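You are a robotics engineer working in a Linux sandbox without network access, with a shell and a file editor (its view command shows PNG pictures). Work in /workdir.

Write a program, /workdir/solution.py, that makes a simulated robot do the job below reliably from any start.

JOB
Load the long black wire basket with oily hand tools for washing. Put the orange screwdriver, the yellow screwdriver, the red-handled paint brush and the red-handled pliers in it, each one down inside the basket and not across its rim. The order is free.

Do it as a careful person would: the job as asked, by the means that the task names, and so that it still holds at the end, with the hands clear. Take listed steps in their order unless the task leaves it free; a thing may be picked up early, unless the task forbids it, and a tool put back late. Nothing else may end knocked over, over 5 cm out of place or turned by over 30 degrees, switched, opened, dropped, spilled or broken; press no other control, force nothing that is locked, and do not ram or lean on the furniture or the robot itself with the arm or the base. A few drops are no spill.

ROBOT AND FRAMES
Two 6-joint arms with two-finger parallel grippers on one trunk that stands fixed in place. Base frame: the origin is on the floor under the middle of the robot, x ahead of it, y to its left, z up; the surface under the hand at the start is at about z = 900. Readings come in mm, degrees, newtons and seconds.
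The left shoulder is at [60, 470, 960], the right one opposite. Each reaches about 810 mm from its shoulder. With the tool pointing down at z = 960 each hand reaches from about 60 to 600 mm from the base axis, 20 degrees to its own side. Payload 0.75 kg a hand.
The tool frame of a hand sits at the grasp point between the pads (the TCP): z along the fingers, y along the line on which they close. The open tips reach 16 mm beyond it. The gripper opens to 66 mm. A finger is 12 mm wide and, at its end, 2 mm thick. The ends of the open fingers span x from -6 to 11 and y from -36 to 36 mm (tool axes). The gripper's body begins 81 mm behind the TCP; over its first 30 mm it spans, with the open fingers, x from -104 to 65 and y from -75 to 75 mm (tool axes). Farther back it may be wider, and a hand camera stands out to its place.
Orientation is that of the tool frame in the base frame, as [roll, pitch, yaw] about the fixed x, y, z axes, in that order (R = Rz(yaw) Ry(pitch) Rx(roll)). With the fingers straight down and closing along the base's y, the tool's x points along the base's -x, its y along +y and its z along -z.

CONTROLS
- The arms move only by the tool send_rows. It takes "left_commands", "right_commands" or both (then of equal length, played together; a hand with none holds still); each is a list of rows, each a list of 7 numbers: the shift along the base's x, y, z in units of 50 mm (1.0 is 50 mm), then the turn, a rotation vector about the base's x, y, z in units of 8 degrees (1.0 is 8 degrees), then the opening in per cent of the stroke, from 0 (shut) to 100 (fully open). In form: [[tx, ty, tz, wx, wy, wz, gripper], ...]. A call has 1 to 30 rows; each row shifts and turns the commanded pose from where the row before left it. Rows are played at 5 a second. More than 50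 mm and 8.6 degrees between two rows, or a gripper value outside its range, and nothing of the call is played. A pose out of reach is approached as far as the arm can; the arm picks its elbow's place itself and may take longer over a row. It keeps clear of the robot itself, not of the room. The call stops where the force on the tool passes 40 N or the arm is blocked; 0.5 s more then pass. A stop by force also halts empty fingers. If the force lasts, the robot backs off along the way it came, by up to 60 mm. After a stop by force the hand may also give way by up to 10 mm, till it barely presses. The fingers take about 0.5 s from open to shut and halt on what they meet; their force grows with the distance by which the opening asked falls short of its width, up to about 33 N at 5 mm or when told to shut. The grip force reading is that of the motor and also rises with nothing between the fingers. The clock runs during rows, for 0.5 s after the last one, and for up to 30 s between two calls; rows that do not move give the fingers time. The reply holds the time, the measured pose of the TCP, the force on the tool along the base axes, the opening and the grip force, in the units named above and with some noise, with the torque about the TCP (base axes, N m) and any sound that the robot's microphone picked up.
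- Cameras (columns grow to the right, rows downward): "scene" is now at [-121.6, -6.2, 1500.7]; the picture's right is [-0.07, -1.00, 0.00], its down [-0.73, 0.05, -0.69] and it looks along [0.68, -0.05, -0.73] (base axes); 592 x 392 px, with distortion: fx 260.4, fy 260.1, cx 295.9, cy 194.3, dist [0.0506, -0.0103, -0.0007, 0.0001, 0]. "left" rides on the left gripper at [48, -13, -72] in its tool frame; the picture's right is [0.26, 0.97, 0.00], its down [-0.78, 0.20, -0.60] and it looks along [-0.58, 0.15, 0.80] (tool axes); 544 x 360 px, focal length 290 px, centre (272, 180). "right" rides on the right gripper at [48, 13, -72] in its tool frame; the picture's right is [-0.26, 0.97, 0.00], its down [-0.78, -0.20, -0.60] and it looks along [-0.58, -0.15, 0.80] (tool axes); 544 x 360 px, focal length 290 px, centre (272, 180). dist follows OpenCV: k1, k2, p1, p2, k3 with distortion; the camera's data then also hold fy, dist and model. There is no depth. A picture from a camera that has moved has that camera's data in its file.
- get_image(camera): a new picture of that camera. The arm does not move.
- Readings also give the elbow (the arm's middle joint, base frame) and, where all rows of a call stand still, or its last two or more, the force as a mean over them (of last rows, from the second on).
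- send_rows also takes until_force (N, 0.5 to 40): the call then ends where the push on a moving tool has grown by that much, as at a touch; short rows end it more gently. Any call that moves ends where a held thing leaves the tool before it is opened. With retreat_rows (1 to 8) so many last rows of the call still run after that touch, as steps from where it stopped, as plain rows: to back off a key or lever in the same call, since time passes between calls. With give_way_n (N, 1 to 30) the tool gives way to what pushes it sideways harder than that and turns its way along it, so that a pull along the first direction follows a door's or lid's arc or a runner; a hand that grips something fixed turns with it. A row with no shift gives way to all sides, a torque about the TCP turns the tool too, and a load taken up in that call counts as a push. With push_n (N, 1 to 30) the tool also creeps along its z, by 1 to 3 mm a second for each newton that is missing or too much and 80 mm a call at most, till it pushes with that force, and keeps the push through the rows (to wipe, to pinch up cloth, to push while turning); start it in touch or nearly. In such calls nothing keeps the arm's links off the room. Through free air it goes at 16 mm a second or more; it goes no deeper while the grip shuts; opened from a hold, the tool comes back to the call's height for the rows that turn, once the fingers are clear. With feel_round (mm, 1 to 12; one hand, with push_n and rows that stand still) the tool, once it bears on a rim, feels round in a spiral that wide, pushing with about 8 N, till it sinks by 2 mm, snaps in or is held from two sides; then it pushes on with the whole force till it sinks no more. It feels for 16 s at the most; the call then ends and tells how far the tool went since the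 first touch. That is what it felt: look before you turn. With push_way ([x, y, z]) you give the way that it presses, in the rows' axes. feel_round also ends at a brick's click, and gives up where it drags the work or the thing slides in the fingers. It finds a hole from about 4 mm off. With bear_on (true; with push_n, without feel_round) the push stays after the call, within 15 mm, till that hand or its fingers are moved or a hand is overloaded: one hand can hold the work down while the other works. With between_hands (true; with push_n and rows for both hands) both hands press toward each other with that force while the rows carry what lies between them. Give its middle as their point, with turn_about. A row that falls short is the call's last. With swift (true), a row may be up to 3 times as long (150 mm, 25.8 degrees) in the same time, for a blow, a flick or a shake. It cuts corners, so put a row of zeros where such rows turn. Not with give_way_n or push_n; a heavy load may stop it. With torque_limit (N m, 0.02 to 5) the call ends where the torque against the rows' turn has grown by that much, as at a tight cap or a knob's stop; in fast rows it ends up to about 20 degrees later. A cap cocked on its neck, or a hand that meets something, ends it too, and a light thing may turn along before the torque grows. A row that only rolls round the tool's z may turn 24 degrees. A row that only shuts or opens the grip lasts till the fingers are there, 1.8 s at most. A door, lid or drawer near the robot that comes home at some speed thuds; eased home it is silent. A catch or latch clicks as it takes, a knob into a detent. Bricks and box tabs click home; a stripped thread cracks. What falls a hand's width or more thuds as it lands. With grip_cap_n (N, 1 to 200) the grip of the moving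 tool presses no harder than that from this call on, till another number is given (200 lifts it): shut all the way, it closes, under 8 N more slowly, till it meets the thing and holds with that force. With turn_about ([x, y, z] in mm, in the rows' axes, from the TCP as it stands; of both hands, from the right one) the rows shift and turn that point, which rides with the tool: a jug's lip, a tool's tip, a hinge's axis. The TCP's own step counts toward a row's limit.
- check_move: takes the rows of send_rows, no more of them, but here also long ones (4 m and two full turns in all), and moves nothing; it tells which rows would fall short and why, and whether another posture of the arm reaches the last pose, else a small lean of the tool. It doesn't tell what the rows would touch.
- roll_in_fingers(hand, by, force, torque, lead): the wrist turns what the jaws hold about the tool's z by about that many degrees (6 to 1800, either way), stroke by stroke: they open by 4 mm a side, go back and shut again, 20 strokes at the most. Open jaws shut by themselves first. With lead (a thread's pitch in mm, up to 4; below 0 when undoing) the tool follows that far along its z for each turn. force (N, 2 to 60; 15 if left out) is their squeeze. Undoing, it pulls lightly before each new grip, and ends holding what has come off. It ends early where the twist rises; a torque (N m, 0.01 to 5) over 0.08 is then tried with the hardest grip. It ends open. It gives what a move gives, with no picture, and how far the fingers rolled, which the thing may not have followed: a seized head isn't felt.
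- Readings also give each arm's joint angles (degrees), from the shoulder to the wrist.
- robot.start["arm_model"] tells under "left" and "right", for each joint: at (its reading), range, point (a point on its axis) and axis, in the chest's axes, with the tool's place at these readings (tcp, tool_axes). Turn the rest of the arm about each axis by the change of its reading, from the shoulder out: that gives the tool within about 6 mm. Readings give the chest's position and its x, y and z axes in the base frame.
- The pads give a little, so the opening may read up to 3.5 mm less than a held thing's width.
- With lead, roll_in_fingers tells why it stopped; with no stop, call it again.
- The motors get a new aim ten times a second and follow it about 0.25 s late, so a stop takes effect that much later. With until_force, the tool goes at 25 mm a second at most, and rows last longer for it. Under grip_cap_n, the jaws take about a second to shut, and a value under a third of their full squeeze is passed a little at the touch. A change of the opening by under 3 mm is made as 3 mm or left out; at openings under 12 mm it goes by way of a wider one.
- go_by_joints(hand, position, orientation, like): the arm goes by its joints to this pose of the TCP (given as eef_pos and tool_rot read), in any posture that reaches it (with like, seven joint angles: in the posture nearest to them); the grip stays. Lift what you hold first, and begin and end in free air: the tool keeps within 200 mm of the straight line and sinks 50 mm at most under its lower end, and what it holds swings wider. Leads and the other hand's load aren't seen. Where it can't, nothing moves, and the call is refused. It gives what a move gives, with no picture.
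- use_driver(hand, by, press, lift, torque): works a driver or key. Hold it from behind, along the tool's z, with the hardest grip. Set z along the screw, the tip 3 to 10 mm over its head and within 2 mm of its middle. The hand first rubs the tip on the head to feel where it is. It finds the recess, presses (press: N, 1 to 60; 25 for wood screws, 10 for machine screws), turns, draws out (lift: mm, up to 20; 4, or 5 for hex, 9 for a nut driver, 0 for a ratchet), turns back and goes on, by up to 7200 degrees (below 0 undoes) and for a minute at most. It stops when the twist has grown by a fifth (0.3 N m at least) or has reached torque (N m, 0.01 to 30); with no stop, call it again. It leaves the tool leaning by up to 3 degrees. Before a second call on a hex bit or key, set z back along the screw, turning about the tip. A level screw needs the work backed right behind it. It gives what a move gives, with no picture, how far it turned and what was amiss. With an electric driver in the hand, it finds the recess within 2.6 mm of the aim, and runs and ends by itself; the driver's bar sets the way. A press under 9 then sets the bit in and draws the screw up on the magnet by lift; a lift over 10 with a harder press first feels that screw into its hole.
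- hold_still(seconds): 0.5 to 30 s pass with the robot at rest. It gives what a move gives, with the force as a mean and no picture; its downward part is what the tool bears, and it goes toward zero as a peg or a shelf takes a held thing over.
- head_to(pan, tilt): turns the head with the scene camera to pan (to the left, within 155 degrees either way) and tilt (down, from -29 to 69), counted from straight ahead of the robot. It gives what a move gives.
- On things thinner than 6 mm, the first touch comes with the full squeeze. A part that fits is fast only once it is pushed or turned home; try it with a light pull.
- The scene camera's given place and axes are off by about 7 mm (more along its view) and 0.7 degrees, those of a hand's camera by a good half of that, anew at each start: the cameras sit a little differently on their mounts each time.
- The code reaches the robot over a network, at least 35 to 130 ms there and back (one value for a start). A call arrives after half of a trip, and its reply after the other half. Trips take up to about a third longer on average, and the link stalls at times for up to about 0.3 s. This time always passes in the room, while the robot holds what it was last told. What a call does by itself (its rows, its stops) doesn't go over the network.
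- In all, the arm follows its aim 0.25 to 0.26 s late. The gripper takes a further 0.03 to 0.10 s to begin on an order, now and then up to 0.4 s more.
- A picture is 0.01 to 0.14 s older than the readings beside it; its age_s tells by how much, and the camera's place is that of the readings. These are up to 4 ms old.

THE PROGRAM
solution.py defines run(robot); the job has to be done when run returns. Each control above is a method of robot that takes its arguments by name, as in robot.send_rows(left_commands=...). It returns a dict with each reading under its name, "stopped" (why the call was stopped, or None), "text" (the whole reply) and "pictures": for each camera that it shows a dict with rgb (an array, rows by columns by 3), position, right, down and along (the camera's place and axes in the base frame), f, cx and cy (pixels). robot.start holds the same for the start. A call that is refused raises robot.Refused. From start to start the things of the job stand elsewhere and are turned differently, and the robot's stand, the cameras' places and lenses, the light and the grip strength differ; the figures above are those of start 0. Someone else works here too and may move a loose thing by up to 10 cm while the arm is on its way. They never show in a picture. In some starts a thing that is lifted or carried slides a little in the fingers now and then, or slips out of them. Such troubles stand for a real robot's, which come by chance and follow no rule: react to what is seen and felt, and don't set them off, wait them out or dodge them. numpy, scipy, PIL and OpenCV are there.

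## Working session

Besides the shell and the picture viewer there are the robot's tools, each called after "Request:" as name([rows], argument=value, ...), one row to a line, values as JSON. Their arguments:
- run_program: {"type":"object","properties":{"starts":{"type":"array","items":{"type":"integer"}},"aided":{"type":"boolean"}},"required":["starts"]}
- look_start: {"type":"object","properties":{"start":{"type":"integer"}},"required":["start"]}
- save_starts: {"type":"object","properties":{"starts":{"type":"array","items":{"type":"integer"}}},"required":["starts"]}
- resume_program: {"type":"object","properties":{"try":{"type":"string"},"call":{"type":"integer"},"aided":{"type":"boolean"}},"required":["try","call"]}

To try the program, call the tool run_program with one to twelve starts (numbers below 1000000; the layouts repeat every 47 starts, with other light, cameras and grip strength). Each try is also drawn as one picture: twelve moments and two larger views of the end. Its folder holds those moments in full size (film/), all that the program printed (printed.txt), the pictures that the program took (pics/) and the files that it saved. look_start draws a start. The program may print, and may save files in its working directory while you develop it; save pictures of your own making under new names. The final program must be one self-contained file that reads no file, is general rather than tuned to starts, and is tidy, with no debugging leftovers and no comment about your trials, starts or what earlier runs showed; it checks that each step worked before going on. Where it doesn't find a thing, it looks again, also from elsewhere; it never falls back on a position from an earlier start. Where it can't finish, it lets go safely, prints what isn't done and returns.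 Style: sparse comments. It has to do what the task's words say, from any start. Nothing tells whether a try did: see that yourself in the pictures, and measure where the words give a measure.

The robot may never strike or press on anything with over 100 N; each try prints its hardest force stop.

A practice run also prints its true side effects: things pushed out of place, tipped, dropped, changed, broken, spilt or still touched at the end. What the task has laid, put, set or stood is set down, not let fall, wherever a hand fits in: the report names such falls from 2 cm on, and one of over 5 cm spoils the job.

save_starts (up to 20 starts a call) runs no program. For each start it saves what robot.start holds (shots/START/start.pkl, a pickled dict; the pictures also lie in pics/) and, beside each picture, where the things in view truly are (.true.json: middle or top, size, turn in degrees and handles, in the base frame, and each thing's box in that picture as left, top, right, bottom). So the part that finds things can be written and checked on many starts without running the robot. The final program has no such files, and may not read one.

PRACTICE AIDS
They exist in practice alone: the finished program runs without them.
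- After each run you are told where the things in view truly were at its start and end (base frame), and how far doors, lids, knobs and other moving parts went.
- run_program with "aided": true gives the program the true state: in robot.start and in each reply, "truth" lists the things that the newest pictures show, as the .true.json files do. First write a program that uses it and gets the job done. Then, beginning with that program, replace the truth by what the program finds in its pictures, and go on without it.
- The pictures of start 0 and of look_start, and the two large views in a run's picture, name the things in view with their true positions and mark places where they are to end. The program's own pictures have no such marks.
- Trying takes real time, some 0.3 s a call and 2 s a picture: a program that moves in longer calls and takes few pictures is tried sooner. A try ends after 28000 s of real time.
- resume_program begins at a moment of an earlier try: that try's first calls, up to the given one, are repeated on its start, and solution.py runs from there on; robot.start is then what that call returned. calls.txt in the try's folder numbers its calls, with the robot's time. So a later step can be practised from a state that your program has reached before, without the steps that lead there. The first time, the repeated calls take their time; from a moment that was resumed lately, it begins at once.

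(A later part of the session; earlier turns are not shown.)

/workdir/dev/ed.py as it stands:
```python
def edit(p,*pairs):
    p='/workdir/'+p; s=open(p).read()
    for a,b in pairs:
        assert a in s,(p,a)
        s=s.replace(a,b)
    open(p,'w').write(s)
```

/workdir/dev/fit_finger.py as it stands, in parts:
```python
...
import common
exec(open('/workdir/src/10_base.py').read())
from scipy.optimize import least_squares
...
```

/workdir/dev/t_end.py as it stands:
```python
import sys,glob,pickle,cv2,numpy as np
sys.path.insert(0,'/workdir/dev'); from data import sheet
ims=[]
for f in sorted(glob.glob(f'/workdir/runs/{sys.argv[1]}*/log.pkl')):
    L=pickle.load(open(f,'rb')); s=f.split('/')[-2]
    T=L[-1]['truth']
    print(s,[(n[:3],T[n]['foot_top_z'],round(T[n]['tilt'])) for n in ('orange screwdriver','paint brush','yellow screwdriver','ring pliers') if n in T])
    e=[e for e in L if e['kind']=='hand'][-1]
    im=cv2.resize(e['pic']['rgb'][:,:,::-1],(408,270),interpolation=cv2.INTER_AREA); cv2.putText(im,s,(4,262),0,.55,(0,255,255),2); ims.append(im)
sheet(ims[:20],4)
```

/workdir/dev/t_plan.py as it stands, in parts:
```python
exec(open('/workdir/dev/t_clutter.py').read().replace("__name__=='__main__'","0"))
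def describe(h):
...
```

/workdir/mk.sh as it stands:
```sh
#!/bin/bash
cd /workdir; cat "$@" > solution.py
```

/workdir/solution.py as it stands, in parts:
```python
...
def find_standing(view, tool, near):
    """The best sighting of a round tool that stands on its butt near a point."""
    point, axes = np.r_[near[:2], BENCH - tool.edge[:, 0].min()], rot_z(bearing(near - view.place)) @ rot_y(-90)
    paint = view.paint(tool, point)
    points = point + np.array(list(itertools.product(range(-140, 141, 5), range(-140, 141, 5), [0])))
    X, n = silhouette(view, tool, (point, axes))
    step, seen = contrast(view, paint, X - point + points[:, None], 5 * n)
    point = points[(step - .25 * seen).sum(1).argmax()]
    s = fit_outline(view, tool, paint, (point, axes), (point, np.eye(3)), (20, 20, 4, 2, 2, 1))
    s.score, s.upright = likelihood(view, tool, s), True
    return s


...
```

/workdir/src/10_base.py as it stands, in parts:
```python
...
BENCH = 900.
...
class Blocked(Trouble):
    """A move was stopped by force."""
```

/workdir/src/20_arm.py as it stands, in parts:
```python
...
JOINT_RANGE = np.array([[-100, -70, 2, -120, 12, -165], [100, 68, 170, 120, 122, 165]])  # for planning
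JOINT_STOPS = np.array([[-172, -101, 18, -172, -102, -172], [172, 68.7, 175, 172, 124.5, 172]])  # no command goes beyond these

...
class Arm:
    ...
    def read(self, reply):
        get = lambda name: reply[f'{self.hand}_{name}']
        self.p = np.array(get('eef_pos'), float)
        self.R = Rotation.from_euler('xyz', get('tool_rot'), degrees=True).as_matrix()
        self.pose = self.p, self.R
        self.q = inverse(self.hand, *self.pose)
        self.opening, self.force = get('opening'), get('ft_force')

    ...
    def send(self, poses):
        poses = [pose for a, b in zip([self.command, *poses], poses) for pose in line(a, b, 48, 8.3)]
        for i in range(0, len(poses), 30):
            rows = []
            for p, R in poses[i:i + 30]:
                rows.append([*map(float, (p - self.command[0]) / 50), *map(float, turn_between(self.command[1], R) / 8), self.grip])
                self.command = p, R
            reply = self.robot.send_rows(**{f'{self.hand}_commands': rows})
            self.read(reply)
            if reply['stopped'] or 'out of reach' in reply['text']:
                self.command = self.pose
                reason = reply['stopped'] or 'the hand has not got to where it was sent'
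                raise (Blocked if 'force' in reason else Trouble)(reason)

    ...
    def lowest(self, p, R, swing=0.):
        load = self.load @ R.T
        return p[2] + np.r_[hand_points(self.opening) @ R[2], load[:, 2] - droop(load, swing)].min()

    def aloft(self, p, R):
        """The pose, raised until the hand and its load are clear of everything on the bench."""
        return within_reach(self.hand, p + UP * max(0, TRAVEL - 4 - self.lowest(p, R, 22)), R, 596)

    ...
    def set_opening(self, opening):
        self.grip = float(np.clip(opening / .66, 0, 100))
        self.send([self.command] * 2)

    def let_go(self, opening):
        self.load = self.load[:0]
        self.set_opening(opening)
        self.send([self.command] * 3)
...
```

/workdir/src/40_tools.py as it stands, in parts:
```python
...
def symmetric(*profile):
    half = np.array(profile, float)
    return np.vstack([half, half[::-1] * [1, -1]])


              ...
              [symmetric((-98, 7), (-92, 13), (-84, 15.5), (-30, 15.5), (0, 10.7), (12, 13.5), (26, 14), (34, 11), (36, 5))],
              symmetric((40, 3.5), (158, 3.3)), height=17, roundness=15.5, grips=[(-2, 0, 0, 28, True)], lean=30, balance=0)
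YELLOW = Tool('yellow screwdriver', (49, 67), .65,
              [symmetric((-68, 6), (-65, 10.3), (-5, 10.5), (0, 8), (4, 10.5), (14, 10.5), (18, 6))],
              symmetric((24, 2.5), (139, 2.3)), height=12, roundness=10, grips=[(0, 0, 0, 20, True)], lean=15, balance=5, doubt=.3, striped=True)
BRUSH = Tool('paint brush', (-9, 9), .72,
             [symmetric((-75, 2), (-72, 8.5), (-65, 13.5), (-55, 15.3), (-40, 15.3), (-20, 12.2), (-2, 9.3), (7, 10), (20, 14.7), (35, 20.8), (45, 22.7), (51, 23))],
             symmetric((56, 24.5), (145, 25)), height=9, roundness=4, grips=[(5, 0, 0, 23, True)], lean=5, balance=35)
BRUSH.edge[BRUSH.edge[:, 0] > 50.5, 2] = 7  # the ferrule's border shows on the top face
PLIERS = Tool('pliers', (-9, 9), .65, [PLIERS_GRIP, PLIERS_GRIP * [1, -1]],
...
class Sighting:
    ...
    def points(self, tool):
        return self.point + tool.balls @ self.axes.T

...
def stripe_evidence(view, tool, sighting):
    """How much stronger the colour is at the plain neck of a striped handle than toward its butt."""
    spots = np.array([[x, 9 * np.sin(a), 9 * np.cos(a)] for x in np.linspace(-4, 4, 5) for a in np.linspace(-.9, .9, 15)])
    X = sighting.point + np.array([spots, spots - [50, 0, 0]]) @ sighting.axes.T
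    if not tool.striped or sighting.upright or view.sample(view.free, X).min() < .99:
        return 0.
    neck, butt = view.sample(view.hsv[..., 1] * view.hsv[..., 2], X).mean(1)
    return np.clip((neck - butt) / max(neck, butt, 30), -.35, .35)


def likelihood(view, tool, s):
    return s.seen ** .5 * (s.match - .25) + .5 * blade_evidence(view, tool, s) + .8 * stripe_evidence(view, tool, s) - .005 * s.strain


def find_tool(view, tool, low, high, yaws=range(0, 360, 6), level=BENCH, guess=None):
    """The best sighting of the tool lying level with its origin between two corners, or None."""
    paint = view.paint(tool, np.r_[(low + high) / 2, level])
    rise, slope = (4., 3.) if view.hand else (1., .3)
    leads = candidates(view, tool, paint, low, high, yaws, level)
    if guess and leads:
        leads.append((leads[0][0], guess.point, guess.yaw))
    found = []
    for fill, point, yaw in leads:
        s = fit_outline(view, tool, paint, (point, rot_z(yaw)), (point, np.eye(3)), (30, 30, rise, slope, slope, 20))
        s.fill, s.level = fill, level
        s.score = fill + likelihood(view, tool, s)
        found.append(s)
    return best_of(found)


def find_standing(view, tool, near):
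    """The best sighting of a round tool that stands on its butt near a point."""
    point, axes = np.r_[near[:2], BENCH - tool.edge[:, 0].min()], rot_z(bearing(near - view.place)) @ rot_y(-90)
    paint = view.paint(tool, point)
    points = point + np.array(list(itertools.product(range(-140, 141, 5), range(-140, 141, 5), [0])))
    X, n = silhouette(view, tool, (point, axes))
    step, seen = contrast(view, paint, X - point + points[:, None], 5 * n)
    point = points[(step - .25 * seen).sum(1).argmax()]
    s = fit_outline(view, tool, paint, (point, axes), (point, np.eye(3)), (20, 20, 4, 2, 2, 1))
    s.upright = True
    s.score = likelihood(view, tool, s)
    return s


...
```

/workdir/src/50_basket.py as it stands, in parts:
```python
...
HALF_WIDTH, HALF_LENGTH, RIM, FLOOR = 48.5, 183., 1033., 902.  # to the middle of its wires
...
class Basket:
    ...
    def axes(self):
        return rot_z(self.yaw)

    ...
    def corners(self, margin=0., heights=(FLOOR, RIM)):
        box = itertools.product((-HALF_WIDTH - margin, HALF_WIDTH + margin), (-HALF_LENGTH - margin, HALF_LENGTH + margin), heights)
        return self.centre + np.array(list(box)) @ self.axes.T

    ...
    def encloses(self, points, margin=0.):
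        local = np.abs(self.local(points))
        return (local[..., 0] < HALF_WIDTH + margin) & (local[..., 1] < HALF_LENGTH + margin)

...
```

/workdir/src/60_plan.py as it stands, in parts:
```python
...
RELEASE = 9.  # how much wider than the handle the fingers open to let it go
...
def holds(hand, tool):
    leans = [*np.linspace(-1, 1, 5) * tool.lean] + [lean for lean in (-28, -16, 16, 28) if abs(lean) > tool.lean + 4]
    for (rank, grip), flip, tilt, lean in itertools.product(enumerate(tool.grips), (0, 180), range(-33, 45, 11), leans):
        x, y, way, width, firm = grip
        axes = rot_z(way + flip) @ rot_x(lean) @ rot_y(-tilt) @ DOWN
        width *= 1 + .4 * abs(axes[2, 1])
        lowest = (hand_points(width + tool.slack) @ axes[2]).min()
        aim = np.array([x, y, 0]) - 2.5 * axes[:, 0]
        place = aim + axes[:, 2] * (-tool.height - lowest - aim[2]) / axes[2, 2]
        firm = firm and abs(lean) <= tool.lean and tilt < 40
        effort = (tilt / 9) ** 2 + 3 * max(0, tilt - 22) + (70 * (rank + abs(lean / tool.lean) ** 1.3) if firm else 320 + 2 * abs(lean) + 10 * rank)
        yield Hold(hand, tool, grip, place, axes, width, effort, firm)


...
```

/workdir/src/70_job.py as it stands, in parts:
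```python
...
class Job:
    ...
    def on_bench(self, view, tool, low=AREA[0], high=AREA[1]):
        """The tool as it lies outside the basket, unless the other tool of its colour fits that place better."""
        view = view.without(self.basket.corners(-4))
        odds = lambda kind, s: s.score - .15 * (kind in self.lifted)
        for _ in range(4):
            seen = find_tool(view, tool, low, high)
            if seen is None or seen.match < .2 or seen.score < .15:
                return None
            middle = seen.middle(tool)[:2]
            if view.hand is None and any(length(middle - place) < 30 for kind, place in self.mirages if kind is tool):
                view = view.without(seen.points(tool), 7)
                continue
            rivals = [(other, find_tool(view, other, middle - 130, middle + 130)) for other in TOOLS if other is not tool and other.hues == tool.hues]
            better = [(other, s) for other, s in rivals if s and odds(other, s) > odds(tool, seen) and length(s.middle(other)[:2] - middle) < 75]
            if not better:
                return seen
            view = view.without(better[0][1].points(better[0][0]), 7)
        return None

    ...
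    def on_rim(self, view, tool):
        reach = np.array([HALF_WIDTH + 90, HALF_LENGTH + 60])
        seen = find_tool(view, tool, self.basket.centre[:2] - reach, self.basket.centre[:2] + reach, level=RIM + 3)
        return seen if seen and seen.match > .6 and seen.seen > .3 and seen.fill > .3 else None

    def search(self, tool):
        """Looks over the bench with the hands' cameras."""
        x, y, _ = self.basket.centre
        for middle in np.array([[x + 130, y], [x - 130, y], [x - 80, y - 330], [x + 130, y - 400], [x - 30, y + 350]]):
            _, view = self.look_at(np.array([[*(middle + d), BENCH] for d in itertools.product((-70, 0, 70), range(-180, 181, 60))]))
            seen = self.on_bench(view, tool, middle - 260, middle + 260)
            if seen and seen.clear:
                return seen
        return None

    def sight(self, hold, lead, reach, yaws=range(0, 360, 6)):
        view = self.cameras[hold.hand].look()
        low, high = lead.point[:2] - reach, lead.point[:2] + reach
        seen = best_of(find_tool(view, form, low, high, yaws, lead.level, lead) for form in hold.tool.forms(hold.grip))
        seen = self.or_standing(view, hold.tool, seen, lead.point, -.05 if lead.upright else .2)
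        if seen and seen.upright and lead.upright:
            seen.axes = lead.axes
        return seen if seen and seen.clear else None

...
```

```bash
cd /workdir && python3 - <<'EOF'
import sys; sys.path.insert(0,'/workdir/dev')
from ed import edit
edit('src/10_base.py',('"""A move was stopped by force."""','"""A move was stopped by force or fell short."""'))
edit('src/20_arm.py',
("[[-172, -101, 18, -172, -102, -172], [172, 68.7, 175, 172, 124.5, 172]]","[[-172, -101, 24, -172, -102, -172], [172, 68.7, 175, 172, 123.5, 172]]"),
("raise (Blocked if 'force' in reason else Trouble)(reason)","raise (Trouble if 'left the tool' in reason else Blocked)(reason)"),
("self.lowest(p, R, 22)), R, 596)","self.lowest(p, R, 22)), R, 588)"),
("""        self.grip = float(np.clip(opening / .66, 0, 100))
        self.send([self.command] * 2)
""","""        self.grip = float(np.clip(opening / .66, 0, 100))
        try:
            self.send([self.command] * 2)
        except Blocked:  # the fingertips have pressed on the bench, and the hand has given way
            self.send([self.command] * 2)
"""))
edit('src/40_tools.py',
("+ .8 * stripe_evidence","+ 1.2 * stripe_evidence"),
("if not tool.striped or sighting.upright or view","if not tool.striped or view"),
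("    s.upright = True\n    s.score = likelihood(view, tool, s)\n","    s.score, s.upright = likelihood(view, tool, s), True\n"),
("def find_tool(view, tool, low, high, yaws=range(0, 360, 6), level=BENCH, guess=None):\n    \"\"\"The best sighting of the tool lying level with its origin between two corners, or None.\"\"\"",
 "def find_tool(view, tool, basket, low, high, yaws=range(0, 360, 6), level=BENCH, guess=None):\n    \"\"\"The best sighting of the tool lying beside the basket or level with its rim, with its origin between two corners.\"\"\""),
("        s.score = fill + likelihood(view, tool, s)\n","        s.score = fill + likelihood(view, tool, s) - (level == BENCH) * basket.encloses(s.points(tool), -20).mean()\n"),
("grips=[(-2, 0, 0, 28, True)], lean=30","grips=[(-2, 0, 0, 28, True), (-60, 0, 0, 31, False)], lean=30"),
("grips=[(0, 0, 0, 20, True)], lean=15, balance=5, doubt=.3, striped=True)","grips=[(0, 0, 0, 20, True), (-45, 0, 0, 21, False)],\n              lean=15, balance=5, doubt=.3, striped=True)"),
("symmetric((56, 24.5), (145, 25)), height=9, roundness=4, grips=[(5, 0, 0, 23, True)], lean=5, balance=35)",
 "symmetric((56, 24.5), (145, 25)), height=9, roundness=4,\n             grips=[(5, 0, 0, 23, True), (-47, 0, 0, 30, False), (72, 0, 0, 48, False)], lean=5, balance=35)"))
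edit('src/60_plan.py',
("""        width *= 1 + .4 * abs(axes[2, 1])
""","""        width *= 1 + .4 * abs(axes[2, 1])
        if abs(lean) > tool.lean and (width + RELEASE) * abs(axes[2, 1]) > 1.3 * tool.height:  # the upper finger would pass over it
            continue
"""))
edit('src/70_job.py',
("seen = find_tool(view, tool, low, high)","seen = find_tool(view, tool, self.basket, low, high)"),
("find_tool(view, other, middle - 130, middle + 130)","find_tool(view, other, self.basket, middle - 130, middle + 130)"),
("find_tool(view, tool, self.basket.centre[:2] - reach, self.basket.centre[:2] + reach, level=RIM + 3)","find_tool(view, tool, self.basket, self.basket.centre[:2] - reach, self.basket.centre[:2] + reach, level=RIM + 3)"),
("find_tool(view, form, low, high, yaws, lead.level, lead)","find_tool(view, form, self.basket, low, high, yaws, lead.level, lead)"),
("            if seen and seen.clear:\n                return seen\n        return None","            if seen and seen.clear and seen.score > .4:\n                return seen\n        return None"))
EOF
grep -n "find_tool" dev/t_plan.py dev/devlib.py; cat dev/t_plan.py; grep -h "held thing" runs/032_start95/calls.txt | head -3
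```

```text
exec(open('/workdir/dev/t_clutter.py').read().replace("__name__=='__main__'","0"))
def describe(h):
    G=h.axes; tilt=-np.degrees(np.arcsin(G[2,0]/np.hypot(G[2,0],G[2,2]))); lean=np.degrees(np.arcsin(G[2,1]/1))
    return '%s t%3.0f l%3.0f %s'%(h.hand[0],tilt,lean,('+' if G[0,0]>0 else '-')+' g%d'%h.tool.grips.index(h.grip)+('' if h.firm else ' WEAK'))
def describe_drop(h,d,b):
    if d is None: return 'NONE'
    p,R=d.release; A=R@h.axes.T; o=p-A@h.place; L=b.axes.T@A
    balls=b.local(o+h.tool.balls@A.T)
    return 'c%3.0f z%4.0f com%4.0f low%4.0f pit%3.0f rol%3.0f m%2.0f s%3.0f'%(d.cost,p[2],o[2]+h.tool.balance*A[2,0],(balls[:,2]-h.tool.radii).min(),-np.degrees(np.arcsin(A[2,0])),np.degrees(np.arctan2(A[2,1],A[2,2])),46-(abs(balls[:,0])+h.tool.radii).max(),max(stretch(h.hand,*d.hover),stretch(h.hand,*d.release)))
if __name__=='__main__':
  for s in eval(sys.argv[1]):
    T,b,S,C=world(s)
    for t in TOOLS:
        if len(sys.argv)>2 and t.name[:2] not in sys.argv[2:]: continue
        t0=time.time(); h=plan_pick(t,S[t],b,C); dt=time.time()-t0
        if h is None: print(s,t.name,'NO PICK'); continue
        print('%2d'%s,t.name[:3],describe(h),'pc%3.0f s%3.0f'%(pick_cost(h,S[t],b,C),stretch(h.hand,*h.above(S[t],0))),'|',describe_drop(h,plan_drop(h,b),b),'%.1fs'%dt,flush=True)
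```

```bash
cd /workdir && sed -i 's/\[\[-172, -101, 24,/[[-172, -101, 26,/' src/20_arm.py && ./mk.sh src/*.py dev/devlib.py && python3 -c "import ast;ast.parse(open('solution.py').read())" && timeout 500 python3 dev/t_plan.py 'range(0,12)' 2>&1 | tail -50
```

```text
 0 ora r t-33 l  0 + g0 pc 13 s439 | c121 z 995 com 993 low 923 pit 30 rol -0 m27 s563 5.9s
 0 pai l t 22 l  2 + g0 pc317 s414 | c187 z1050 com1023 low 961 pit 40 rol -0 m20 s567 4.1s
 0 yel r t-22 l -7 + g0 pc 34 s355 | c113 z 996 com 984 low 926 pit 30 rol-20 m20 s559 7.8s
 0 pli r t -0 l  0 + g0 pc  0 s559 | c221 z1061 com1035 low 997 pit -0 rol-60 m16 s489 2.8s
 1 ora r t -0 l-30 + g0 pc 70 s457 | c156 z1035 com1022 low 929 pit 40 rol-20 m20 s563 4.9s
 1 pai l t 11 l  0 + g0 pc  1 s424 | c187 z1054 com1028 low 961 pit 40 rol-20 m22 s557 6.5s
 1 yel r t -0 l  0 - g0 pc  0 s317 | c154 z1020 com1015 low 937 pit 40 rol 10 m20 s561 4.8s
 1 pli r t-11 l  0 + g0 pc 13 s575 | c196 z1055 com1022 low 979 pit 30 rol-60 m16 s566 2.5s
 2 ora l t-11 l-15 - g0 pc 50 s481 | c176 z1046 com1042 low 937 pit 40 rol 10 m27 s571 5.2s
 2 pai l t-33 l  0 + g0 pc147 s269 | c135 z1029 com1004 low 941 pit 30 rol 20 m20 s567 7.1s
 2 yel r t 11 l  0 - g0 pc  1 s341 | c219 z1043 com1040 low 994 pit-30 rol-20 m20 s574 5.9s
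 2 pli r t -0 l -4 + g0 pc 32 s569 | c204 z1072 com1056 low 957 pit-30 rol-60 m16 s558 2.2s
Traceback (most recent call last):
  File "/workdir/dev/t_plan.py", line 12, in <module>
    T,b,S,C=world(s)
            ~~~~~^^^
  File "<string>", line 7, in world
TypeError: find_tool() missing 1 required positional argument: 'high'
```

Request:
run_program(starts=[105,107,95,98,141,142,143,144,145,146,147,148], aided=true)

```text
start 105: the program ran to its end; ended at 445 s after 314 calls; force stops 0; side effects: none; picture: runs/038_start105/film.png
truly, at the start (base frame, mm): orange screwdriver middle [274.0, -35.0, 920.0], turned -101.0 degrees; yellow screwdriver middle [305.0, -294.0, 913.0], turned -124.0 degrees; paint brush middle [358.0, 292.0, 908.0], turned 92.0 degrees; ring pliers middle [611.0, -451.0, 906.0], turned -103.0 degrees; hex key middle [404.0, -434.0, 902.0], turned -175.0 degrees; shift solenoid middle [472.0, -660.0, 1011.0], turned -158.0 degrees; shift solenoid middle [486.0, -692.0, 1011.0], turned -158.0 degrees; shift solenoid middle [496.0, -720.0, 1011.0], turned -158.0 degrees; shift solenoid middle [506.0, -751.0, 1011.0], turned -158.0 degrees; pliers handle middle [588.0, -494.0, 906.0], turned to -0.0 degrees (shut 0.0, open 24.0); valve body middle [454.0, -775.0, 1010.0], turned -158.0 degrees; clutch drum middle [421.0, -759.0, 940.0], turned -90.0 degrees; shift solenoid middle [518.0, -782.0, 1011.0], turned -158.0 degrees; funnel middle [580.0, 240.0, 962.0], turned -90.0 degrees
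truly, at the end (base frame, mm): orange screwdriver middle [456.0, -87.0, 917.0], turned 96.0 degrees; yellow screwdriver middle [406.0, -34.0, 914.0], turned 93.0 degrees; paint brush middle [468.0, -47.0, 929.0], turned 96.0 degrees; ring pliers middle [448.0, -121.0, 941.0], turned -31.0 degrees; shift solenoid middle [472.0, -660.0, 1011.0], turned -158.0 degrees; shift solenoid middle [486.0, -692.0, 1011.0], turned -158.0 degrees; valve body middle [454.0, -775.0, 1010.0], turned -158.0 degrees; shift solenoid middle [496.0, -720.0, 1011.0], turned -158.0 degrees; clutch drum middle [421.0, -759.0, 940.0], turned -90.0 degrees; hex key middle [404.0, -434.0, 902.0], turned -175.0 degrees; shift solenoid middle [506.0, -751.0, 1011.0], turned -158.0 degrees; shift solenoid middle [518.0, -782.0, 1011.0], turned -158.0 degrees; shift solenoid middle [536.0, -838.0, 1011.0], turned -158.0 degrees
truly, parts that move: pliers handle turns from 0 (shut) to 24 (open) degrees: -0 at the start, -0 to -0 on the way, -0 at the end; tester on key slides from 0 (shut) to 2 (open) mm: -0 at the start, -0 to -0 on the way, -0 at the end; test key slides from 0 (shut) to 2 (open) mm: -0 at the start, -0 to -0 on the way, -0 at the end; pump hub bush slides from 0 (shut) to 15 (open) mm: 0 at the start, 0 to 0 on the way, 0 at the end; sun gear bush slides from 0 (shut) to 15 (open) mm: 0 at the start, 0 to 0 on the way, 0 at the end
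paint brush: stopped in row 8 (left hand): the held thing left the tool; the commanded pose is now the measured one
All four tools are in the basket.

start 107: the program ran to its end; ended at 452 s after 311 calls; force stops 0; side effects: none; picture: runs/038_start107/film.png
truly, at the start (base frame, mm): orange screwdriver middle [389.0, -15.0, 920.0], turned -84.0 degrees; yellow screwdriver middle [334.0, -347.0, 913.0], turned 97.0 degrees; paint brush middle [462.0, 262.0, 908.0], turned 57.0 degrees; ring pliers middle [539.0, -525.0, 906.0], turned -77.0 degrees; hex key middle [454.0, -434.0, 902.0], turned -175.0 degrees; shift solenoid middle [522.0, -660.0, 1011.0], turned -158.0 degrees; pliers handle middle [538.0, -575.0, 906.0], turned to -0.0 degrees (shut 0.0, open 24.0); shift solenoid middle [546.0, -720.0, 1011.0], turned -158.0 degrees; clutch drum middle [471.0, -759.0, 940.0], turned -90.0 degrees; valve body middle [504.0, -775.0, 1010.0], turned -158.0 degrees; shift solenoid middle [556.0, -751.0, 1011.0], turned -158.0 degrees; shift solenoid middle [568.0, -782.0, 1011.0], turned -158.0 degrees
truly, at the end (base frame, mm): orange screwdriver middle [529.0, -130.0, 918.0], turned -85.0 degrees; yellow screwdriver middle [505.0, -153.0, 917.0], turned 90.0 degrees; paint brush middle [474.0, -84.0, 912.0], turned 90.0 degrees; ring pliers middle [512.0, -114.0, 936.0], turned 167.0 degrees; shift solenoid middle [522.0, -660.0, 1011.0], turned -158.0 degrees; shift solenoid middle [536.0, -692.0, 1011.0], turned -158.0 degrees; clutch drum middle [471.0, -759.0, 940.0], turned -90.0 degrees; valve body middle [504.0, -775.0, 1010.0], turned -158.0 degrees; hex key middle [454.0, -434.0, 902.0], turned -175.0 degrees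; shift solenoid middle [546.0, -720.0, 1011.0], turned -158.0 degrees; shift solenoid middle [556.0, -751.0, 1011.0], turned -158.0 degrees
truly, parts that move: pliers handle turns from 0 (shut) to 24 (open) degrees: -0 at the start, -0 to 9 on the way, 3.1 at the end; bath heat key slides from 0 (shut) to 2 (open) mm: -0 at the start, -0 to -0 on the way, -0 at the end; tester on key slides from 0 (shut) to 2 (open) mm: -0 at the start, -0 to -0 on the way, -0 at the end; test key slides from 0 (shut) to 2 (open) mm: -0 at the start, -0 to -0 on the way, -0 at the end; pump hub bush slides from 0 (shut) to 15 (open) mm: 0 at the start, 0 to 0 on the way, 0 at the end
paint brush: it is no longer under the hand
All four tools are in the basket.

start 95: the program ran to its end; ended at 499 s after 345 calls; force stops 1, the hardest at 40 N; side effects: none; picture: runs/038_start95/film.png
truly, at the start (base frame, mm): orange screwdriver middle [337.0, -116.0, 920.0], turned -95.0 degrees; mesh basket top [454.0, -58.0, 905.0], turned -94.0 degrees; yellow screwdriver middle [331.0, -480.0, 913.0], turned 92.0 degrees; paint brush middle [390.0, 245.0, 908.0], turned -154.0 degrees; ring pliers middle [566.0, -434.0, 906.0], turned -21.0 degrees; mesh basket middle [454.0, -58.0, 972.0], turned -94.0 degrees; hex key middle [454.0, -484.0, 902.0], turned -175.0 degrees
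truly, at the end (base frame, mm): orange screwdriver middle [443.0, -7.0, 924.0], turned 79.0 degrees; mesh basket top [455.0, -58.0, 905.0], turned -94.0 degrees; yellow screwdriver middle [472.0, -113.0, 914.0], turned -87.0 degrees; paint brush middle [494.0, -46.0, 928.0], turned 86.0 degrees; ring pliers middle [465.0, -76.0, 934.0], turned -20.0 degrees; shift solenoid middle [522.0, -710.0, 1011.0], turned -158.0 degrees; hex key middle [454.0, -484.0, 902.0], turned -175.0 degrees; shift solenoid middle [536.0, -742.0, 1011.0], turned -158.0 degrees; clutch drum middle [471.0, -809.0, 940.0], turned -90.0 degrees; shift solenoid middle [546.0, -770.0, 1011.0], turned -158.0 degrees; valve body middle [504.0, -825.0, 1010.0], turned -158.0 degrees; shift solenoid middle [556.0, -801.0, 1011.0], turned -158.0 degrees
truly, parts that move: pliers handle turns from 0 (shut) to 24 (open) degrees: -0 at the start, -0 to 15.1 on the way, 15.1 at the end; tester on key slides from 0 (shut) to 2 (open) mm: -0 at the start, -0 to -0 on the way, -0 at the end; test key slides from 0 (shut) to 2 (open) mm: -0 at the start, -0 to -0 on the way, -0 at the end; bath start key slides from 0 (shut) to 2 (open) mm: -0 at the start, -0 to -0 on the way, -0 at the end; pump hub bush slides from 0 (shut) to 15 (open) mm: 0 at the start, 0 to 0 on the way, 0 at the end; bath heat key slides from 0 (shut) to 2 (open) mm: -0 at the start, -0 to -0 on the way, -0 at the end
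orange screwdriver: stopped in row 11 (right hand): the held thing left the tool; the commanded pose is now the measured one
paint brush: it is no longer under the hand
All four tools are in the basket.

start 98: the program ran to its end; ended at 442 s after 299 calls; force stops 0; side effects: none; picture: runs/038_start98/film.png
truly, at the start (base frame, mm): orange screwdriver middle [295.0, -10.0, 920.0], turned -106.0 degrees; yellow screwdriver middle [289.0, -371.0, 913.0], turned 62.0 degrees; paint brush middle [388.0, 382.0, 908.0], turned 80.0 degrees; ring pliers middle [632.0, -418.0, 906.0], turned 161.0 degrees; shift solenoid middle [472.0, -610.0, 1011.0], turned -158.0 degrees; hex key middle [404.0, -384.0, 902.0], turned -175.0 degrees; shift solenoid middle [486.0, -642.0, 1011.0], turned -158.0 degrees; shift solenoid middle [496.0, -670.0, 1011.0], turned -158.0 degrees; valve body middle [454.0, -725.0, 1010.0], turned -158.0 degrees; shift solenoid middle [506.0, -701.0, 1011.0], turned -158.0 degrees; clutch drum middle [421.0, -709.0, 940.0], turned -90.0 degrees; shift solenoid middle [518.0, -732.0, 1011.0], turned -158.0 degrees; pliers handle middle [591.0, -391.0, 906.0], turned to -0.0 degrees (shut 0.0, open 24.0); funnel middle [580.0, 290.0, 962.0], turned -90.0 degrees
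truly, at the end (base frame, mm): orange screwdriver middle [454.0, -123.0, 921.0], turned -86.0 degrees; yellow screwdriver middle [465.0, -154.0, 934.0], turned -87.0 degrees; paint brush middle [414.0, -120.0, 912.0], turned 95.0 degrees; ring pliers middle [400.0, -104.0, 928.0], turned -3.0 degrees; shift solenoid middle [472.0, -610.0, 1011.0], turned -158.0 degrees; shift solenoid middle [486.0, -642.0, 1011.0], turned -158.0 degrees; valve body middle [454.0, -725.0, 1010.0], turned -158.0 degrees; clutch drum middle [421.0, -709.0, 940.0], turned -90.0 degrees; shift solenoid middle [496.0, -670.0, 1011.0], turned -158.0 degrees; shift solenoid middle [506.0, -701.0, 1011.0], turned -158.0 degrees; shift solenoid middle [518.0, -732.0, 1011.0], turned -158.0 degrees; hex key middle [404.0, -384.0, 902.0], turned -175.0 degrees; shift solenoid middle [536.0, -788.0, 1011.0], turned -158.0 degrees
truly, parts that move: pliers handle turns from 0 (shut) to 24 (open) degrees: -0 at the start, -0 to 6.4 on the way, 6.4 at the end; tester on key slides from 0 (shut) to 2 (open) mm: -0 at the start, -0 to -0 on the way, -0 at the end; test key slides from 0 (shut) to 2 (open) mm: -0 at the start, -0 to -0 on the way, -0 at the end; bath heat key slides from 0 (shut) to 2 (open) mm: -0 at the start, -0 to -0 on the way, -0 at the end; bath start key slides from 0 (shut) to 2 (open) mm: -0 at the start, -0 to -0 on the way, -0 at the end; pump hub bush slides from 0 (shut) to 15 (open) mm: 0 at the start, 0 to 0 on the way, 0 at the end
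yellow screwdriver: it is no longer under the hand
All four tools are in the basket.

start 141: the program ran to its end; ended at 427 s after 293 calls; force stops 0; side effects: none; picture: runs/038_start141/film.png
truly, at the start (base frame, mm): orange screwdriver middle [261.0, 33.0, 920.0], turned 96.0 degrees; mesh basket top [445.0, -80.0, 905.0], turned -90.0 degrees; yellow screwdriver middle [323.0, -393.0, 913.0], turned -100.0 degrees; paint brush middle [426.0, 271.0, 908.0], turned 91.0 degrees; ring pliers middle [599.0, -441.0, 906.0], turned 94.0 degrees; mesh basket middle [445.0, -80.0, 972.0], turned -90.0 degrees; hex key middle [404.0, -434.0, 902.0], turned -175.0 degrees; funnel middle [580.0, 240.0, 962.0], turned -90.0 degrees
truly, at the end (base frame, mm): orange screwdriver middle [430.0, -70.0, 924.0], turned 94.0 degrees; mesh basket top [445.0, -80.0, 905.0], turned -90.0 degrees; yellow screwdriver middle [419.0, -3.0, 927.0], turned 95.0 degrees; paint brush middle [484.0, -86.0, 928.0], turned 91.0 degrees; ring pliers middle [456.0, -49.0, 924.0], turned 2.0 degrees; shift solenoid middle [472.0, -660.0, 1011.0], turned -158.0 degrees; shift solenoid middle [486.0, -692.0, 1011.0], turned -158.0 degrees; valve body middle [454.0, -775.0, 1010.0], turned -158.0 degrees; clutch drum middle [421.0, -759.0, 940.0], turned -90.0 degrees; shift solenoid middle [496.0, -720.0, 1011.0], turned -158.0 degrees; shift solenoid middle [506.0, -751.0, 1011.0], turned -158.0 degrees; shift solenoid middle [518.0, -782.0, 1011.0], turned -158.0 degrees
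truly, parts that move: pliers handle turns from 0 (shut) to 24 (open) degrees: -0 at the start, -0 to 9.6 on the way, 9.6 at the end; test key slides from 0 (shut) to 2 (open) mm: -0 at the start, -0 to -0 on the way, -0 at the end; tester on key slides from 0 (shut) to 2 (open) mm: -0 at the start, -0 to -0 on the way, -0 at the end; pump hub bush slides from 0 (shut) to 15 (open) mm: 0 at the start, 0 to 0 on the way, 0 at the end
paint brush: it is no longer under the hand
All four tools are in the basket.

start 142: the program ran to its end; ended at 421 s after 296 calls; force stops 0; side effects: none; picture: runs/038_start142/film.png
truly, at the start (base frame, mm): orange screwdriver middle [337.0, -116.0, 920.0], turned -95.0 degrees; mesh basket top [454.0, -58.0, 905.0], turned -94.0 degrees; yellow screwdriver middle [331.0, -480.0, 913.0], turned 92.0 degrees; paint brush middle [390.0, 245.0, 908.0], turned -154.0 degrees; ring pliers middle [566.0, -434.0, 906.0], turned -21.0 degrees; mesh basket middle [454.0, -58.0, 972.0], turned -94.0 degrees; hex key middle [454.0, -484.0, 902.0], turned -175.0 degrees
truly, at the end (base frame, mm): orange screwdriver middle [472.0, -27.0, 921.0], turned -101.0 degrees; yellow screwdriver middle [423.0, -97.0, 917.0], turned 90.0 degrees; paint brush middle [444.0, -91.0, 926.0], turned 93.0 degrees; ring pliers middle [475.0, -63.0, 938.0], turned -173.0 degrees; shift solenoid middle [522.0, -710.0, 1011.0], turned -158.0 degrees; hex key middle [454.0, -484.0, 902.0], turned -175.0 degrees; shift solenoid middle [536.0, -742.0, 1011.0], turned -158.0 degrees; clutch drum middle [471.0, -809.0, 940.0], turned -90.0 degrees; valve body middle [504.0, -825.0, 1010.0], turned -158.0 degrees; shift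 solenoid middle [546.0, -770.0, 1011.0], turned -158.0 degrees
truly, parts that move: pliers handle turns from 0 (shut) to 24 (open) degrees: -0 at the start, -0 to 4.5 on the way, 4.5 at the end; tester on key slides from 0 (shut) to 2 (open) mm: -0 at the start, -0 to -0 on the way, -0 at the end; test key slides from 0 (shut) to 2 (open) mm: -0 at the start, -0 to -0 on the way, -0 at the end; pump hub bush slides from 0 (shut) to 15 (open) mm: 0 at the start, 0 to 0 on the way, 0 at the end
All four tools are in the basket.

start 143: the program ran to its end; ended at 424 s after 274 calls; force stops 0; side effects: none; picture: runs/038_start143/film.png
truly, at the start (base frame, mm): orange screwdriver middle [375.0, 94.0, 920.0], turned 97.0 degrees; mesh basket top [495.0, 70.0, 905.0], turned -90.0 degrees; yellow screwdriver middle [329.0, -279.0, 913.0], turned 98.0 degrees; paint brush middle [409.0, 354.0, 908.0], turned 4.0 degrees; ring pliers middle [615.0, -333.0, 906.0], turned 121.0 degrees; shift solenoid middle [522.0, -510.0, 1011.0], turned -158.0 degrees; shift solenoid middle [536.0, -542.0, 1011.0], turned -158.0 degrees; shift solenoid middle [546.0, -570.0, 1011.0], turned -158.0 degrees; valve body middle [504.0, -625.0, 1010.0], turned -158.0 degrees; clutch drum middle [471.0, -609.0, 940.0], turned -90.0 degrees; shift solenoid middle [556.0, -601.0, 1011.0], turned -158.0 degrees; shift solenoid middle [568.0, -632.0, 1011.0], turned -158.0 degrees; shift solenoid middle [586.0, -688.0, 1011.0], turned -158.0 degrees; funnel middle [630.0, 390.0, 962.0], turned -90.0 degrees; pliers handle middle [601.0, -285.0, 906.0], turned to -0.0 degrees (shut 0.0, open 24.0)
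truly, at the end (base frame, mm): orange screwdriver middle [498.0, 29.0, 921.0], turned 93.0 degrees; mesh basket top [495.0, 70.0, 905.0], turned -90.0 degrees; yellow screwdriver middle [536.0, 86.0, 913.0], turned 84.0 degrees; paint brush middle [492.0, 104.0, 925.0], turned -99.0 degrees; ring pliers middle [518.0, 125.0, 927.0], turned -176.0 degrees; valve body middle [504.0, -625.0, 1010.0], turned -158.0 degrees; clutch drum middle [471.0, -609.0, 940.0], turned -90.0 degrees; shift solenoid middle [522.0, -510.0, 1011.0], turned -158.0 degrees; shift solenoid middle [536.0, -542.0, 1011.0], turned -158.0 degrees; shift solenoid middle [546.0, -570.0, 1011.0], turned -158.0 degrees; shift solenoid middle [556.0, -601.0, 1011.0], turned -158.0 degrees; shift solenoid middle [568.0, -632.0, 1011.0], turned -158.0 degrees; shift solenoid middle [586.0, -688.0, 1011.0], turned -158.0 degrees
truly, parts that move: pliers handle turns from 0 (shut) to 24 (open) degrees: -0 at the start, -0 to 5.2 on the way, 5.2 at the end; tester on key slides from 0 (shut) to 2 (open) mm: -0 at the start, -0 to -0 on the way, -0 at the end; test key slides from 0 (shut) to 2 (open) mm: -0 at the start, -0 to -0 on the way, -0 at the end
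All four tools are in the basket.

start 144: the program ran to its end; ended at 420 s after 276 calls; force stops 0; side effects: none; picture: runs/038_start144/film.png
truly, at the start (base frame, mm): orange screwdriver middle [298.0, -55.0, 920.0], turned 84.0 degrees; mesh basket top [429.0, -108.0, 905.0], turned 92.0 degrees; yellow screwdriver middle [258.0, -339.0, 913.0], turned -96.0 degrees; paint brush middle [374.0, 211.0, 908.0], turned -168.0 degrees; ring pliers middle [540.0, -503.0, 906.0], turned 105.0 degrees; mesh basket middle [429.0, -108.0, 972.0], turned 92.0 degrees; hex key middle [404.0, -434.0, 902.0], turned -175.0 degrees; funnel middle [580.0, 240.0, 962.0], turned -90.0 degrees; pliers handle middle [541.0, -453.0, 906.0], turned to -0.0 degrees (shut 0.0, open 24.0)
truly, at the end (base frame, mm): orange screwdriver middle [433.0, -97.0, 921.0], turned 85.0 degrees; yellow screwdriver middle [460.0, -105.0, 908.0], turned 93.0 degrees; paint brush middle [409.0, -154.0, 946.0], turned 92.0 degrees; ring pliers middle [434.0, -73.0, 941.0], turned -33.0 degrees; shift solenoid middle [472.0, -660.0, 1011.0], turned -158.0 degrees; shift solenoid middle [486.0, -692.0, 1011.0], turned -158.0 degrees; valve body middle [454.0, -775.0, 1010.0], turned -158.0 degrees; shift solenoid middle [496.0, -720.0, 1011.0], turned -158.0 degrees; clutch drum middle [421.0, -759.0, 940.0], turned -90.0 degrees; hex key middle [404.0, -434.0, 902.0], turned -175.0 degrees; shift solenoid middle [506.0, -751.0, 1011.0], turned -158.0 degrees; shift solenoid middle [518.0, -782.0, 1011.0], turned -158.0 degrees
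truly, parts that move: pliers handle turns from 0 (shut) to 24 (open) degrees: -0 at the start, -0 to 0.8 on the way, 0.8 at the end; bath heat key slides from 0 (shut) to 2 (open) mm: -0 at the start, -0 to -0 on the way, -0 at the end; bath start key slides from 0 (shut) to 2 (open) mm: -0 at the start, -0 to -0 on the way, -0 at the end; tester on key slides from 0 (shut) to 2 (open) mm: -0 at the start, -0 to -0 on the way, -0 at the end; test key slides from 0 (shut) to 2 (open) mm: -0 at the start, -0 to -0 on the way, -0 at the end
All four tools are in the basket.

start 145: the program ran to its end; ended at 508 s after 356 calls; force stops 0; side effects: none; picture: runs/038_start145/film.png
truly, at the start (base frame, mm): orange screwdriver middle [295.0, -10.0, 920.0], turned -106.0 degrees; yellow screwdriver middle [289.0, -371.0, 913.0], turned 62.0 degrees; paint brush middle [388.0, 382.0, 908.0], turned 80.0 degrees; ring pliers middle [632.0, -418.0, 906.0], turned 161.0 degrees; shift solenoid middle [472.0, -610.0, 1011.0], turned -158.0 degrees; hex key middle [404.0, -384.0, 902.0], turned -175.0 degrees; shift solenoid middle [486.0, -642.0, 1011.0], turned -158.0 degrees; shift solenoid middle [496.0, -670.0, 1011.0], turned -158.0 degrees; valve body middle [454.0, -725.0, 1010.0], turned -158.0 degrees; shift solenoid middle [506.0, -701.0, 1011.0], turned -158.0 degrees; clutch drum middle [421.0, -709.0, 940.0], turned -90.0 degrees; shift solenoid middle [518.0, -732.0, 1011.0], turned -158.0 degrees; pliers handle middle [591.0, -391.0, 906.0], turned to -0.0 degrees (shut 0.0, open 24.0); funnel middle [580.0, 290.0, 962.0], turned -90.0 degrees; shift solenoid middle [536.0, -788.0, 1011.0], turned -158.0 degrees
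truly, at the end (base frame, mm): orange screwdriver middle [399.0, -27.0, 924.0], turned 89.0 degrees; yellow screwdriver middle [440.0, -148.0, 917.0], turned -94.0 degrees; paint brush middle [463.0, -143.0, 929.0], turned 85.0 degrees; ring pliers middle [430.0, -59.0, 922.0], turned -3.0 degrees; shift solenoid middle [472.0, -610.0, 1011.0], turned -158.0 degrees; shift solenoid middle [486.0, -642.0, 1011.0], turned -158.0 degrees; valve body middle [454.0, -725.0, 1010.0], turned -158.0 degrees; clutch drum middle [421.0, -709.0, 940.0], turned -90.0 degrees; shift solenoid middle [496.0, -670.0, 1011.0], turned -158.0 degrees; shift solenoid middle [506.0, -701.0, 1011.0], turned -158.0 degrees; shift solenoid middle [518.0, -732.0, 1011.0], turned -158.0 degrees; shift solenoid middle [536.0, -788.0, 1011.0], turned -158.0 degrees
truly, parts that move: pliers handle turns from 0 (shut) to 24 (open) degrees: -0 at the start, -0 to 7.1 on the way, 7.1 at the end; tester on key slides from 0 (shut) to 2 (open) mm: -0 at the start, -0 to -0 on the way, -0 at the end; test key slides from 0 (shut) to 2 (open) mm: -0 at the start, -0 to -0 on the way, -0 at the end; pump hub bush slides from 0 (shut) to 15 (open) mm: 0 at the start, 0 to 0 on the way, 0 at the end
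orange screwdriver: it is not in the fingers as it was taken
yellow screwdriver: it is no longer under the hand
All four tools are in the basket.

start 146: the program ran to its end; ended at 426 s after 283 calls; force stops 0; side effects: none; picture: runs/038_start146/film.png
truly, at the start (base frame, mm): orange screwdriver middle [349.0, -16.0, 920.0], turned 86.0 degrees; mesh basket top [444.0, -85.0, 905.0], turned -91.0 degrees; yellow screwdriver middle [295.0, -336.0, 913.0], turned -56.0 degrees; paint brush middle [290.0, 251.0, 908.0], turned 96.0 degrees; ring pliers middle [551.0, -470.0, 906.0], turned -2.0 degrees; mesh basket middle [444.0, -85.0, 972.0], turned -91.0 degrees; hex key middle [404.0, -484.0, 902.0], turned -175.0 degrees; pump hub bush middle [600.0, 690.0, 945.0], slid to 0.0 (shut 0.0, open 15.0); pump hub middle [600.0, 690.0, 920.0], turned -90.0 degrees; funnel middle [580.0, 190.0, 962.0], turned -90.0 degrees
truly, at the end (base frame, mm): orange screwdriver middle [445.0, -82.0, 921.0], turned 97.0 degrees; yellow screwdriver middle [422.0, -121.0, 914.0], turned 89.0 degrees; paint brush middle [405.0, -71.0, 928.0], turned 89.0 degrees; ring pliers middle [448.0, -74.0, 931.0], turned -25.0 degrees; shift solenoid middle [472.0, -710.0, 1011.0], turned -158.0 degrees; hex key middle [404.0, -484.0, 902.0], turned -175.0 degrees; shift solenoid middle [486.0, -742.0, 1011.0], turned -158.0 degrees; shift solenoid middle [496.0, -770.0, 1011.0], turned -158.0 degrees; valve body middle [454.0, -825.0, 1010.0], turned -158.0 degrees; clutch drum middle [421.0, -809.0, 940.0], turned -90.0 degrees; shift solenoid middle [506.0, -801.0, 1011.0], turned -158.0 degrees; shift solenoid middle [518.0, -832.0, 1011.0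], turned -158.0 degrees
truly, parts that move: pump hub bush slides from 0 (shut) to 15 (open) mm: 0 at the start, 0 to 0 on the way, 0 at the end; pliers handle turns from 0 (shut) to 24 (open) degrees: -0 at the start, -0 to 5.8 on the way, 5.8 at the end; test key slides from 0 (shut) to 2 (open) mm: -0 at the start, -0 to -0 on the way, -0 at the end; tester on key slides from 0 (shut) to 2 (open) mm: -0 at the start, -0 to -0 on the way, -0 at the end; probe arm turns from -9 (shut) to 106 (open) degrees: 106 at the start, 106 to 106 on the way, 106 at the end
pliers: it is no longer under the hand
All four tools are in the basket.

start 147: the program ran to its end; ended at 433 s after 301 calls; force stops 0; side effects: none; picture: runs/038_start147/film.png
truly, at the start (base frame, mm): orange screwdriver middle [319.0, -34.0, 920.0], turned 99.0 degrees; yellow screwdriver middle [414.0, -249.0, 913.0], turned 93.0 degrees; paint brush middle [477.0, 294.0, 908.0], turned 97.0 degrees; ring pliers middle [605.0, -465.0, 906.0], turned -3.0 degrees; hex key middle [454.0, -434.0, 902.0], turned -175.0 degrees; mesh basket middle [495.0, -80.0, 972.0], turned -90.0 degrees
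truly, at the end (base frame, mm): orange screwdriver middle [517.0, -39.0, 920.0], turned 88.0 degrees; yellow screwdriver middle [475.0, -121.0, 919.0], turned 106.0 degrees; paint brush middle [473.0, -46.0, 912.0], turned 84.0 degrees; ring pliers middle [488.0, -54.0, 934.0], turned -17.0 degrees; shift solenoid middle [522.0, -660.0, 1011.0], turned -158.0 degrees; shift solenoid middle [536.0, -692.0, 1011.0], turned -158.0 degrees; clutch drum middle [471.0, -759.0, 940.0], turned -90.0 degrees; valve body middle [504.0, -775.0, 1010.0], turned -158.0 degrees; hex key middle [454.0, -434.0, 902.0], turned -175.0 degrees; shift solenoid middle [546.0, -720.0, 1011.0], turned -158.0 degrees; shift solenoid middle [556.0, -751.0, 1011.0], turned -158.0 degrees; shift solenoid middle [568.0, -782.0, 1011.0], turned -158.0 degrees
truly, parts that move: pliers handle turns from 0 (shut) to 24 (open) degrees: -0 at the start, -0 to 8.7 on the way, 3.1 at the end; bath heat key slides from 0 (shut) to 2 (open) mm: -0 at the start, -0 to -0 on the way, -0 at the end; bath start key slides from 0 (shut) to 2 (open) mm: -0 at the start, -0 to -0 on the way, -0 at the end; pump hub bush slides from 0 (shut) to 15 (open) mm: 0 at the start, 0 to 0 on the way, 0 at the end
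All four tools are in the basket.

start 148: the program ran to its end; ended at 421 s after 284 calls; force stops 0; side effects: none; picture: runs/038_start148/film.png
truly, at the start (base frame, mm): orange screwdriver middle [268.0, -74.0, 920.0], turned 87.0 degrees; yellow screwdriver middle [296.0, -331.0, 913.0], turned -68.0 degrees; paint brush middle [352.0, 324.0, 908.0], turned -55.0 degrees; ring pliers middle [629.0, -523.0, 906.0], turned 91.0 degrees; mesh basket middle [428.0, -118.0, 972.0], turned 95.0 degrees; hex key middle [404.0, -434.0, 902.0], turned -175.0 degrees; funnel middle [580.0, 240.0, 962.0], turned -90.0 degrees
truly, at the end (base frame, mm): orange screwdriver middle [408.0, -125.0, 924.0], turned 106.0 degrees; yellow screwdriver middle [389.0, -122.0, 911.0], turned 98.0 degrees; paint brush middle [432.0, -49.0, 923.0], turned -88.0 degrees; ring pliers middle [458.0, -129.0, 924.0], turned -171.0 degrees; shift solenoid middle [472.0, -660.0, 1011.0], turned -158.0 degrees; shift solenoid middle [486.0, -692.0, 1011.0], turned -158.0 degrees; valve body middle [454.0, -775.0, 1010.0], turned -158.0 degrees; clutch drum middle [421.0, -759.0, 940.0], turned -90.0 degrees; shift solenoid middle [496.0, -720.0, 1011.0], turned -158.0 degrees; hex key middle [404.0, -434.0, 902.0], turned -175.0 degrees; shift solenoid middle [506.0, -751.0, 1011.0], turned -158.0 degrees; shift solenoid middle [518.0, -782.0, 1011.0], turned -158.0 degrees
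truly, parts that move: pliers handle turns from 0 (shut) to 24 (open) degrees: -0 at the start, -0 to 3.6 on the way, 3 at the end; bath heat key slides from 0 (shut) to 2 (open) mm: -0 at the start, -0 to -0 on the way, -0 at the end; bath start key slides from 0 (shut) to 2 (open) mm: -0 at the start, -0 to -0 on the way, -0 at the end; tester on key slides from 0 (shut) to 2 (open) mm: -0 at the start, -0 to -0 on the way, -0 at the end; test key slides from 0 (shut) to 2 (open) mm: -0 at the start, -0 to -0 on the way, -0 at the end; pump hub bush slides from 0 (shut) to 15 (open) mm: 0 at the start, 0 to 0 on the way, 0 at the end
All four tools are in the basket.
```

```bash
cd /workdir && python3 dev/t_end.py 038 && grep -h -E "STOP|SHORT|BASKET" runs/038_*/notes.txt | cut -c1-200
```

```text
038_start105 [('ora', [893.0, 941.0], 90), ('pai', [898.0, 959.0], 12), ('yel', [904.0, 924.0], 90), ('rin', [893.0, 989.0], 31)]
038_start107 [('ora', [899.0, 938.0], 90), ('pai', [904.0, 921.0], 0), ('yel', [902.0, 933.0], 2), ('rin', [915.0, 957.0], 13)]
038_start141 [('ora', [900.0, 948.0], 3), ('pai', [891.0, 964.0], 91), ('yel', [894.0, 960.0], 90), ('rin', [899.0, 950.0], 67)]
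038_start142 [('ora', [900.0, 941.0], 1), ('pai', [902.0, 949.0], 9), ('yel', [902.0, 933.0], 2), ('rin', [897.0, 978.0], 161)]
038_start143 [('ora', [901.0, 941.0], 1), ('pai', [901.0, 950.0], 8), ('yel', [899.0, 926.0], 90), ('rin', [907.0, 948.0], 165)]
038_start144 [('ora', [901.0, 941.0], 1), ('pai', [920.0, 972.0], 9), ('yel', [888.0, 929.0], 175), ('rin', [888.0, 994.0], 30)]
038_start145 [('ora', [900.0, 948.0], 3), ('pai', [904.0, 955.0], 91), ('yel', [902.0, 933.0], 2), ('rin', [898.0, 946.0], 52)]
038_start146 [('ora', [901.0, 941.0], 1), ('pai', [891.0, 965.0], 88), ('yel', [904.0, 924.0], 90), ('rin', [900.0, 963.0], 12)]
038_start147 [('ora', [904.0, 935.0], 90), ('pai', [903.0, 922.0], 3), ('yel', [904.0, 935.0], 90), ('rin', [918.0, 951.0], 13)]
038_start148 [('ora', [900.0, 948.0], 3), ('pai', [893.0, 954.0], 36), ('yel', [896.0, 927.0], 178), ('rin', [893.0, 956.0], 138)]
038_start95 [('ora', [900.0, 948.0], 3), ('pai', [891.0, 965.0], 92), ('yel', [904.0, 925.0], 89), ('rin', [892.0, 976.0], 34)]
038_start98 [('ora', [901.0, 941.0], 1), ('pai', [904.0, 921.0], 0), ('yel', [902.0, 965.0], 11), ('rin', [897.0, 959.0], 17)]
  3 BASKET B([453. -90.] -1.0 0.68) None
   STOP call 105 stopped in row 8 (left hand): the held thing left the tool [([359.7, 264.2, 990.4], [2.1, -1.1, 2.6], 410)]
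  3 BASKET B([500. -73.] -0.7 0.64) None
  3 BASKET B([451. -69.] 0.7 0.68) [445.0, -80.0, 905.0]
  3 BASKET B([472. -66.] -3.7 0.75) [454.0, -58.0, 905.0]
  3 BASKET B([494.  66.] 1.7 0.67) [495.0, 70.0, 905.0]
  3 BASKET B([ 443. -105.] 1.3 0.74) [429.0, -108.0, 905.0]
  3 BASKET B([440. -75.] -1.7 0.68) None
  3 BASKET B([442. -87.] -0.7 0.61) [444.0, -85.0, 905.0]
  3 BASKET B([482. -72.] 1.0 0.70) None
  3 BASKET B([ 448. -109.] 4.3 0.76) None
  3 BASKET B([464. -65.] -4.0 0.64) [454.0, -58.0, 905.0]
   STOP call 51 stopped in row 11 (right hand): the held thing left the tool [([293.9, -85.1, 1071.7], [-5.0, -8.8, -6.8], 495)]
   STOP call 233 stopped in row 1 (right hand):  at 40 N  [([330.7, -521.2, 916.2], [3.6, -0.9, 1.1], 316)]
  3 BASKET B([425. -74.] -2.3 0.75) None
```

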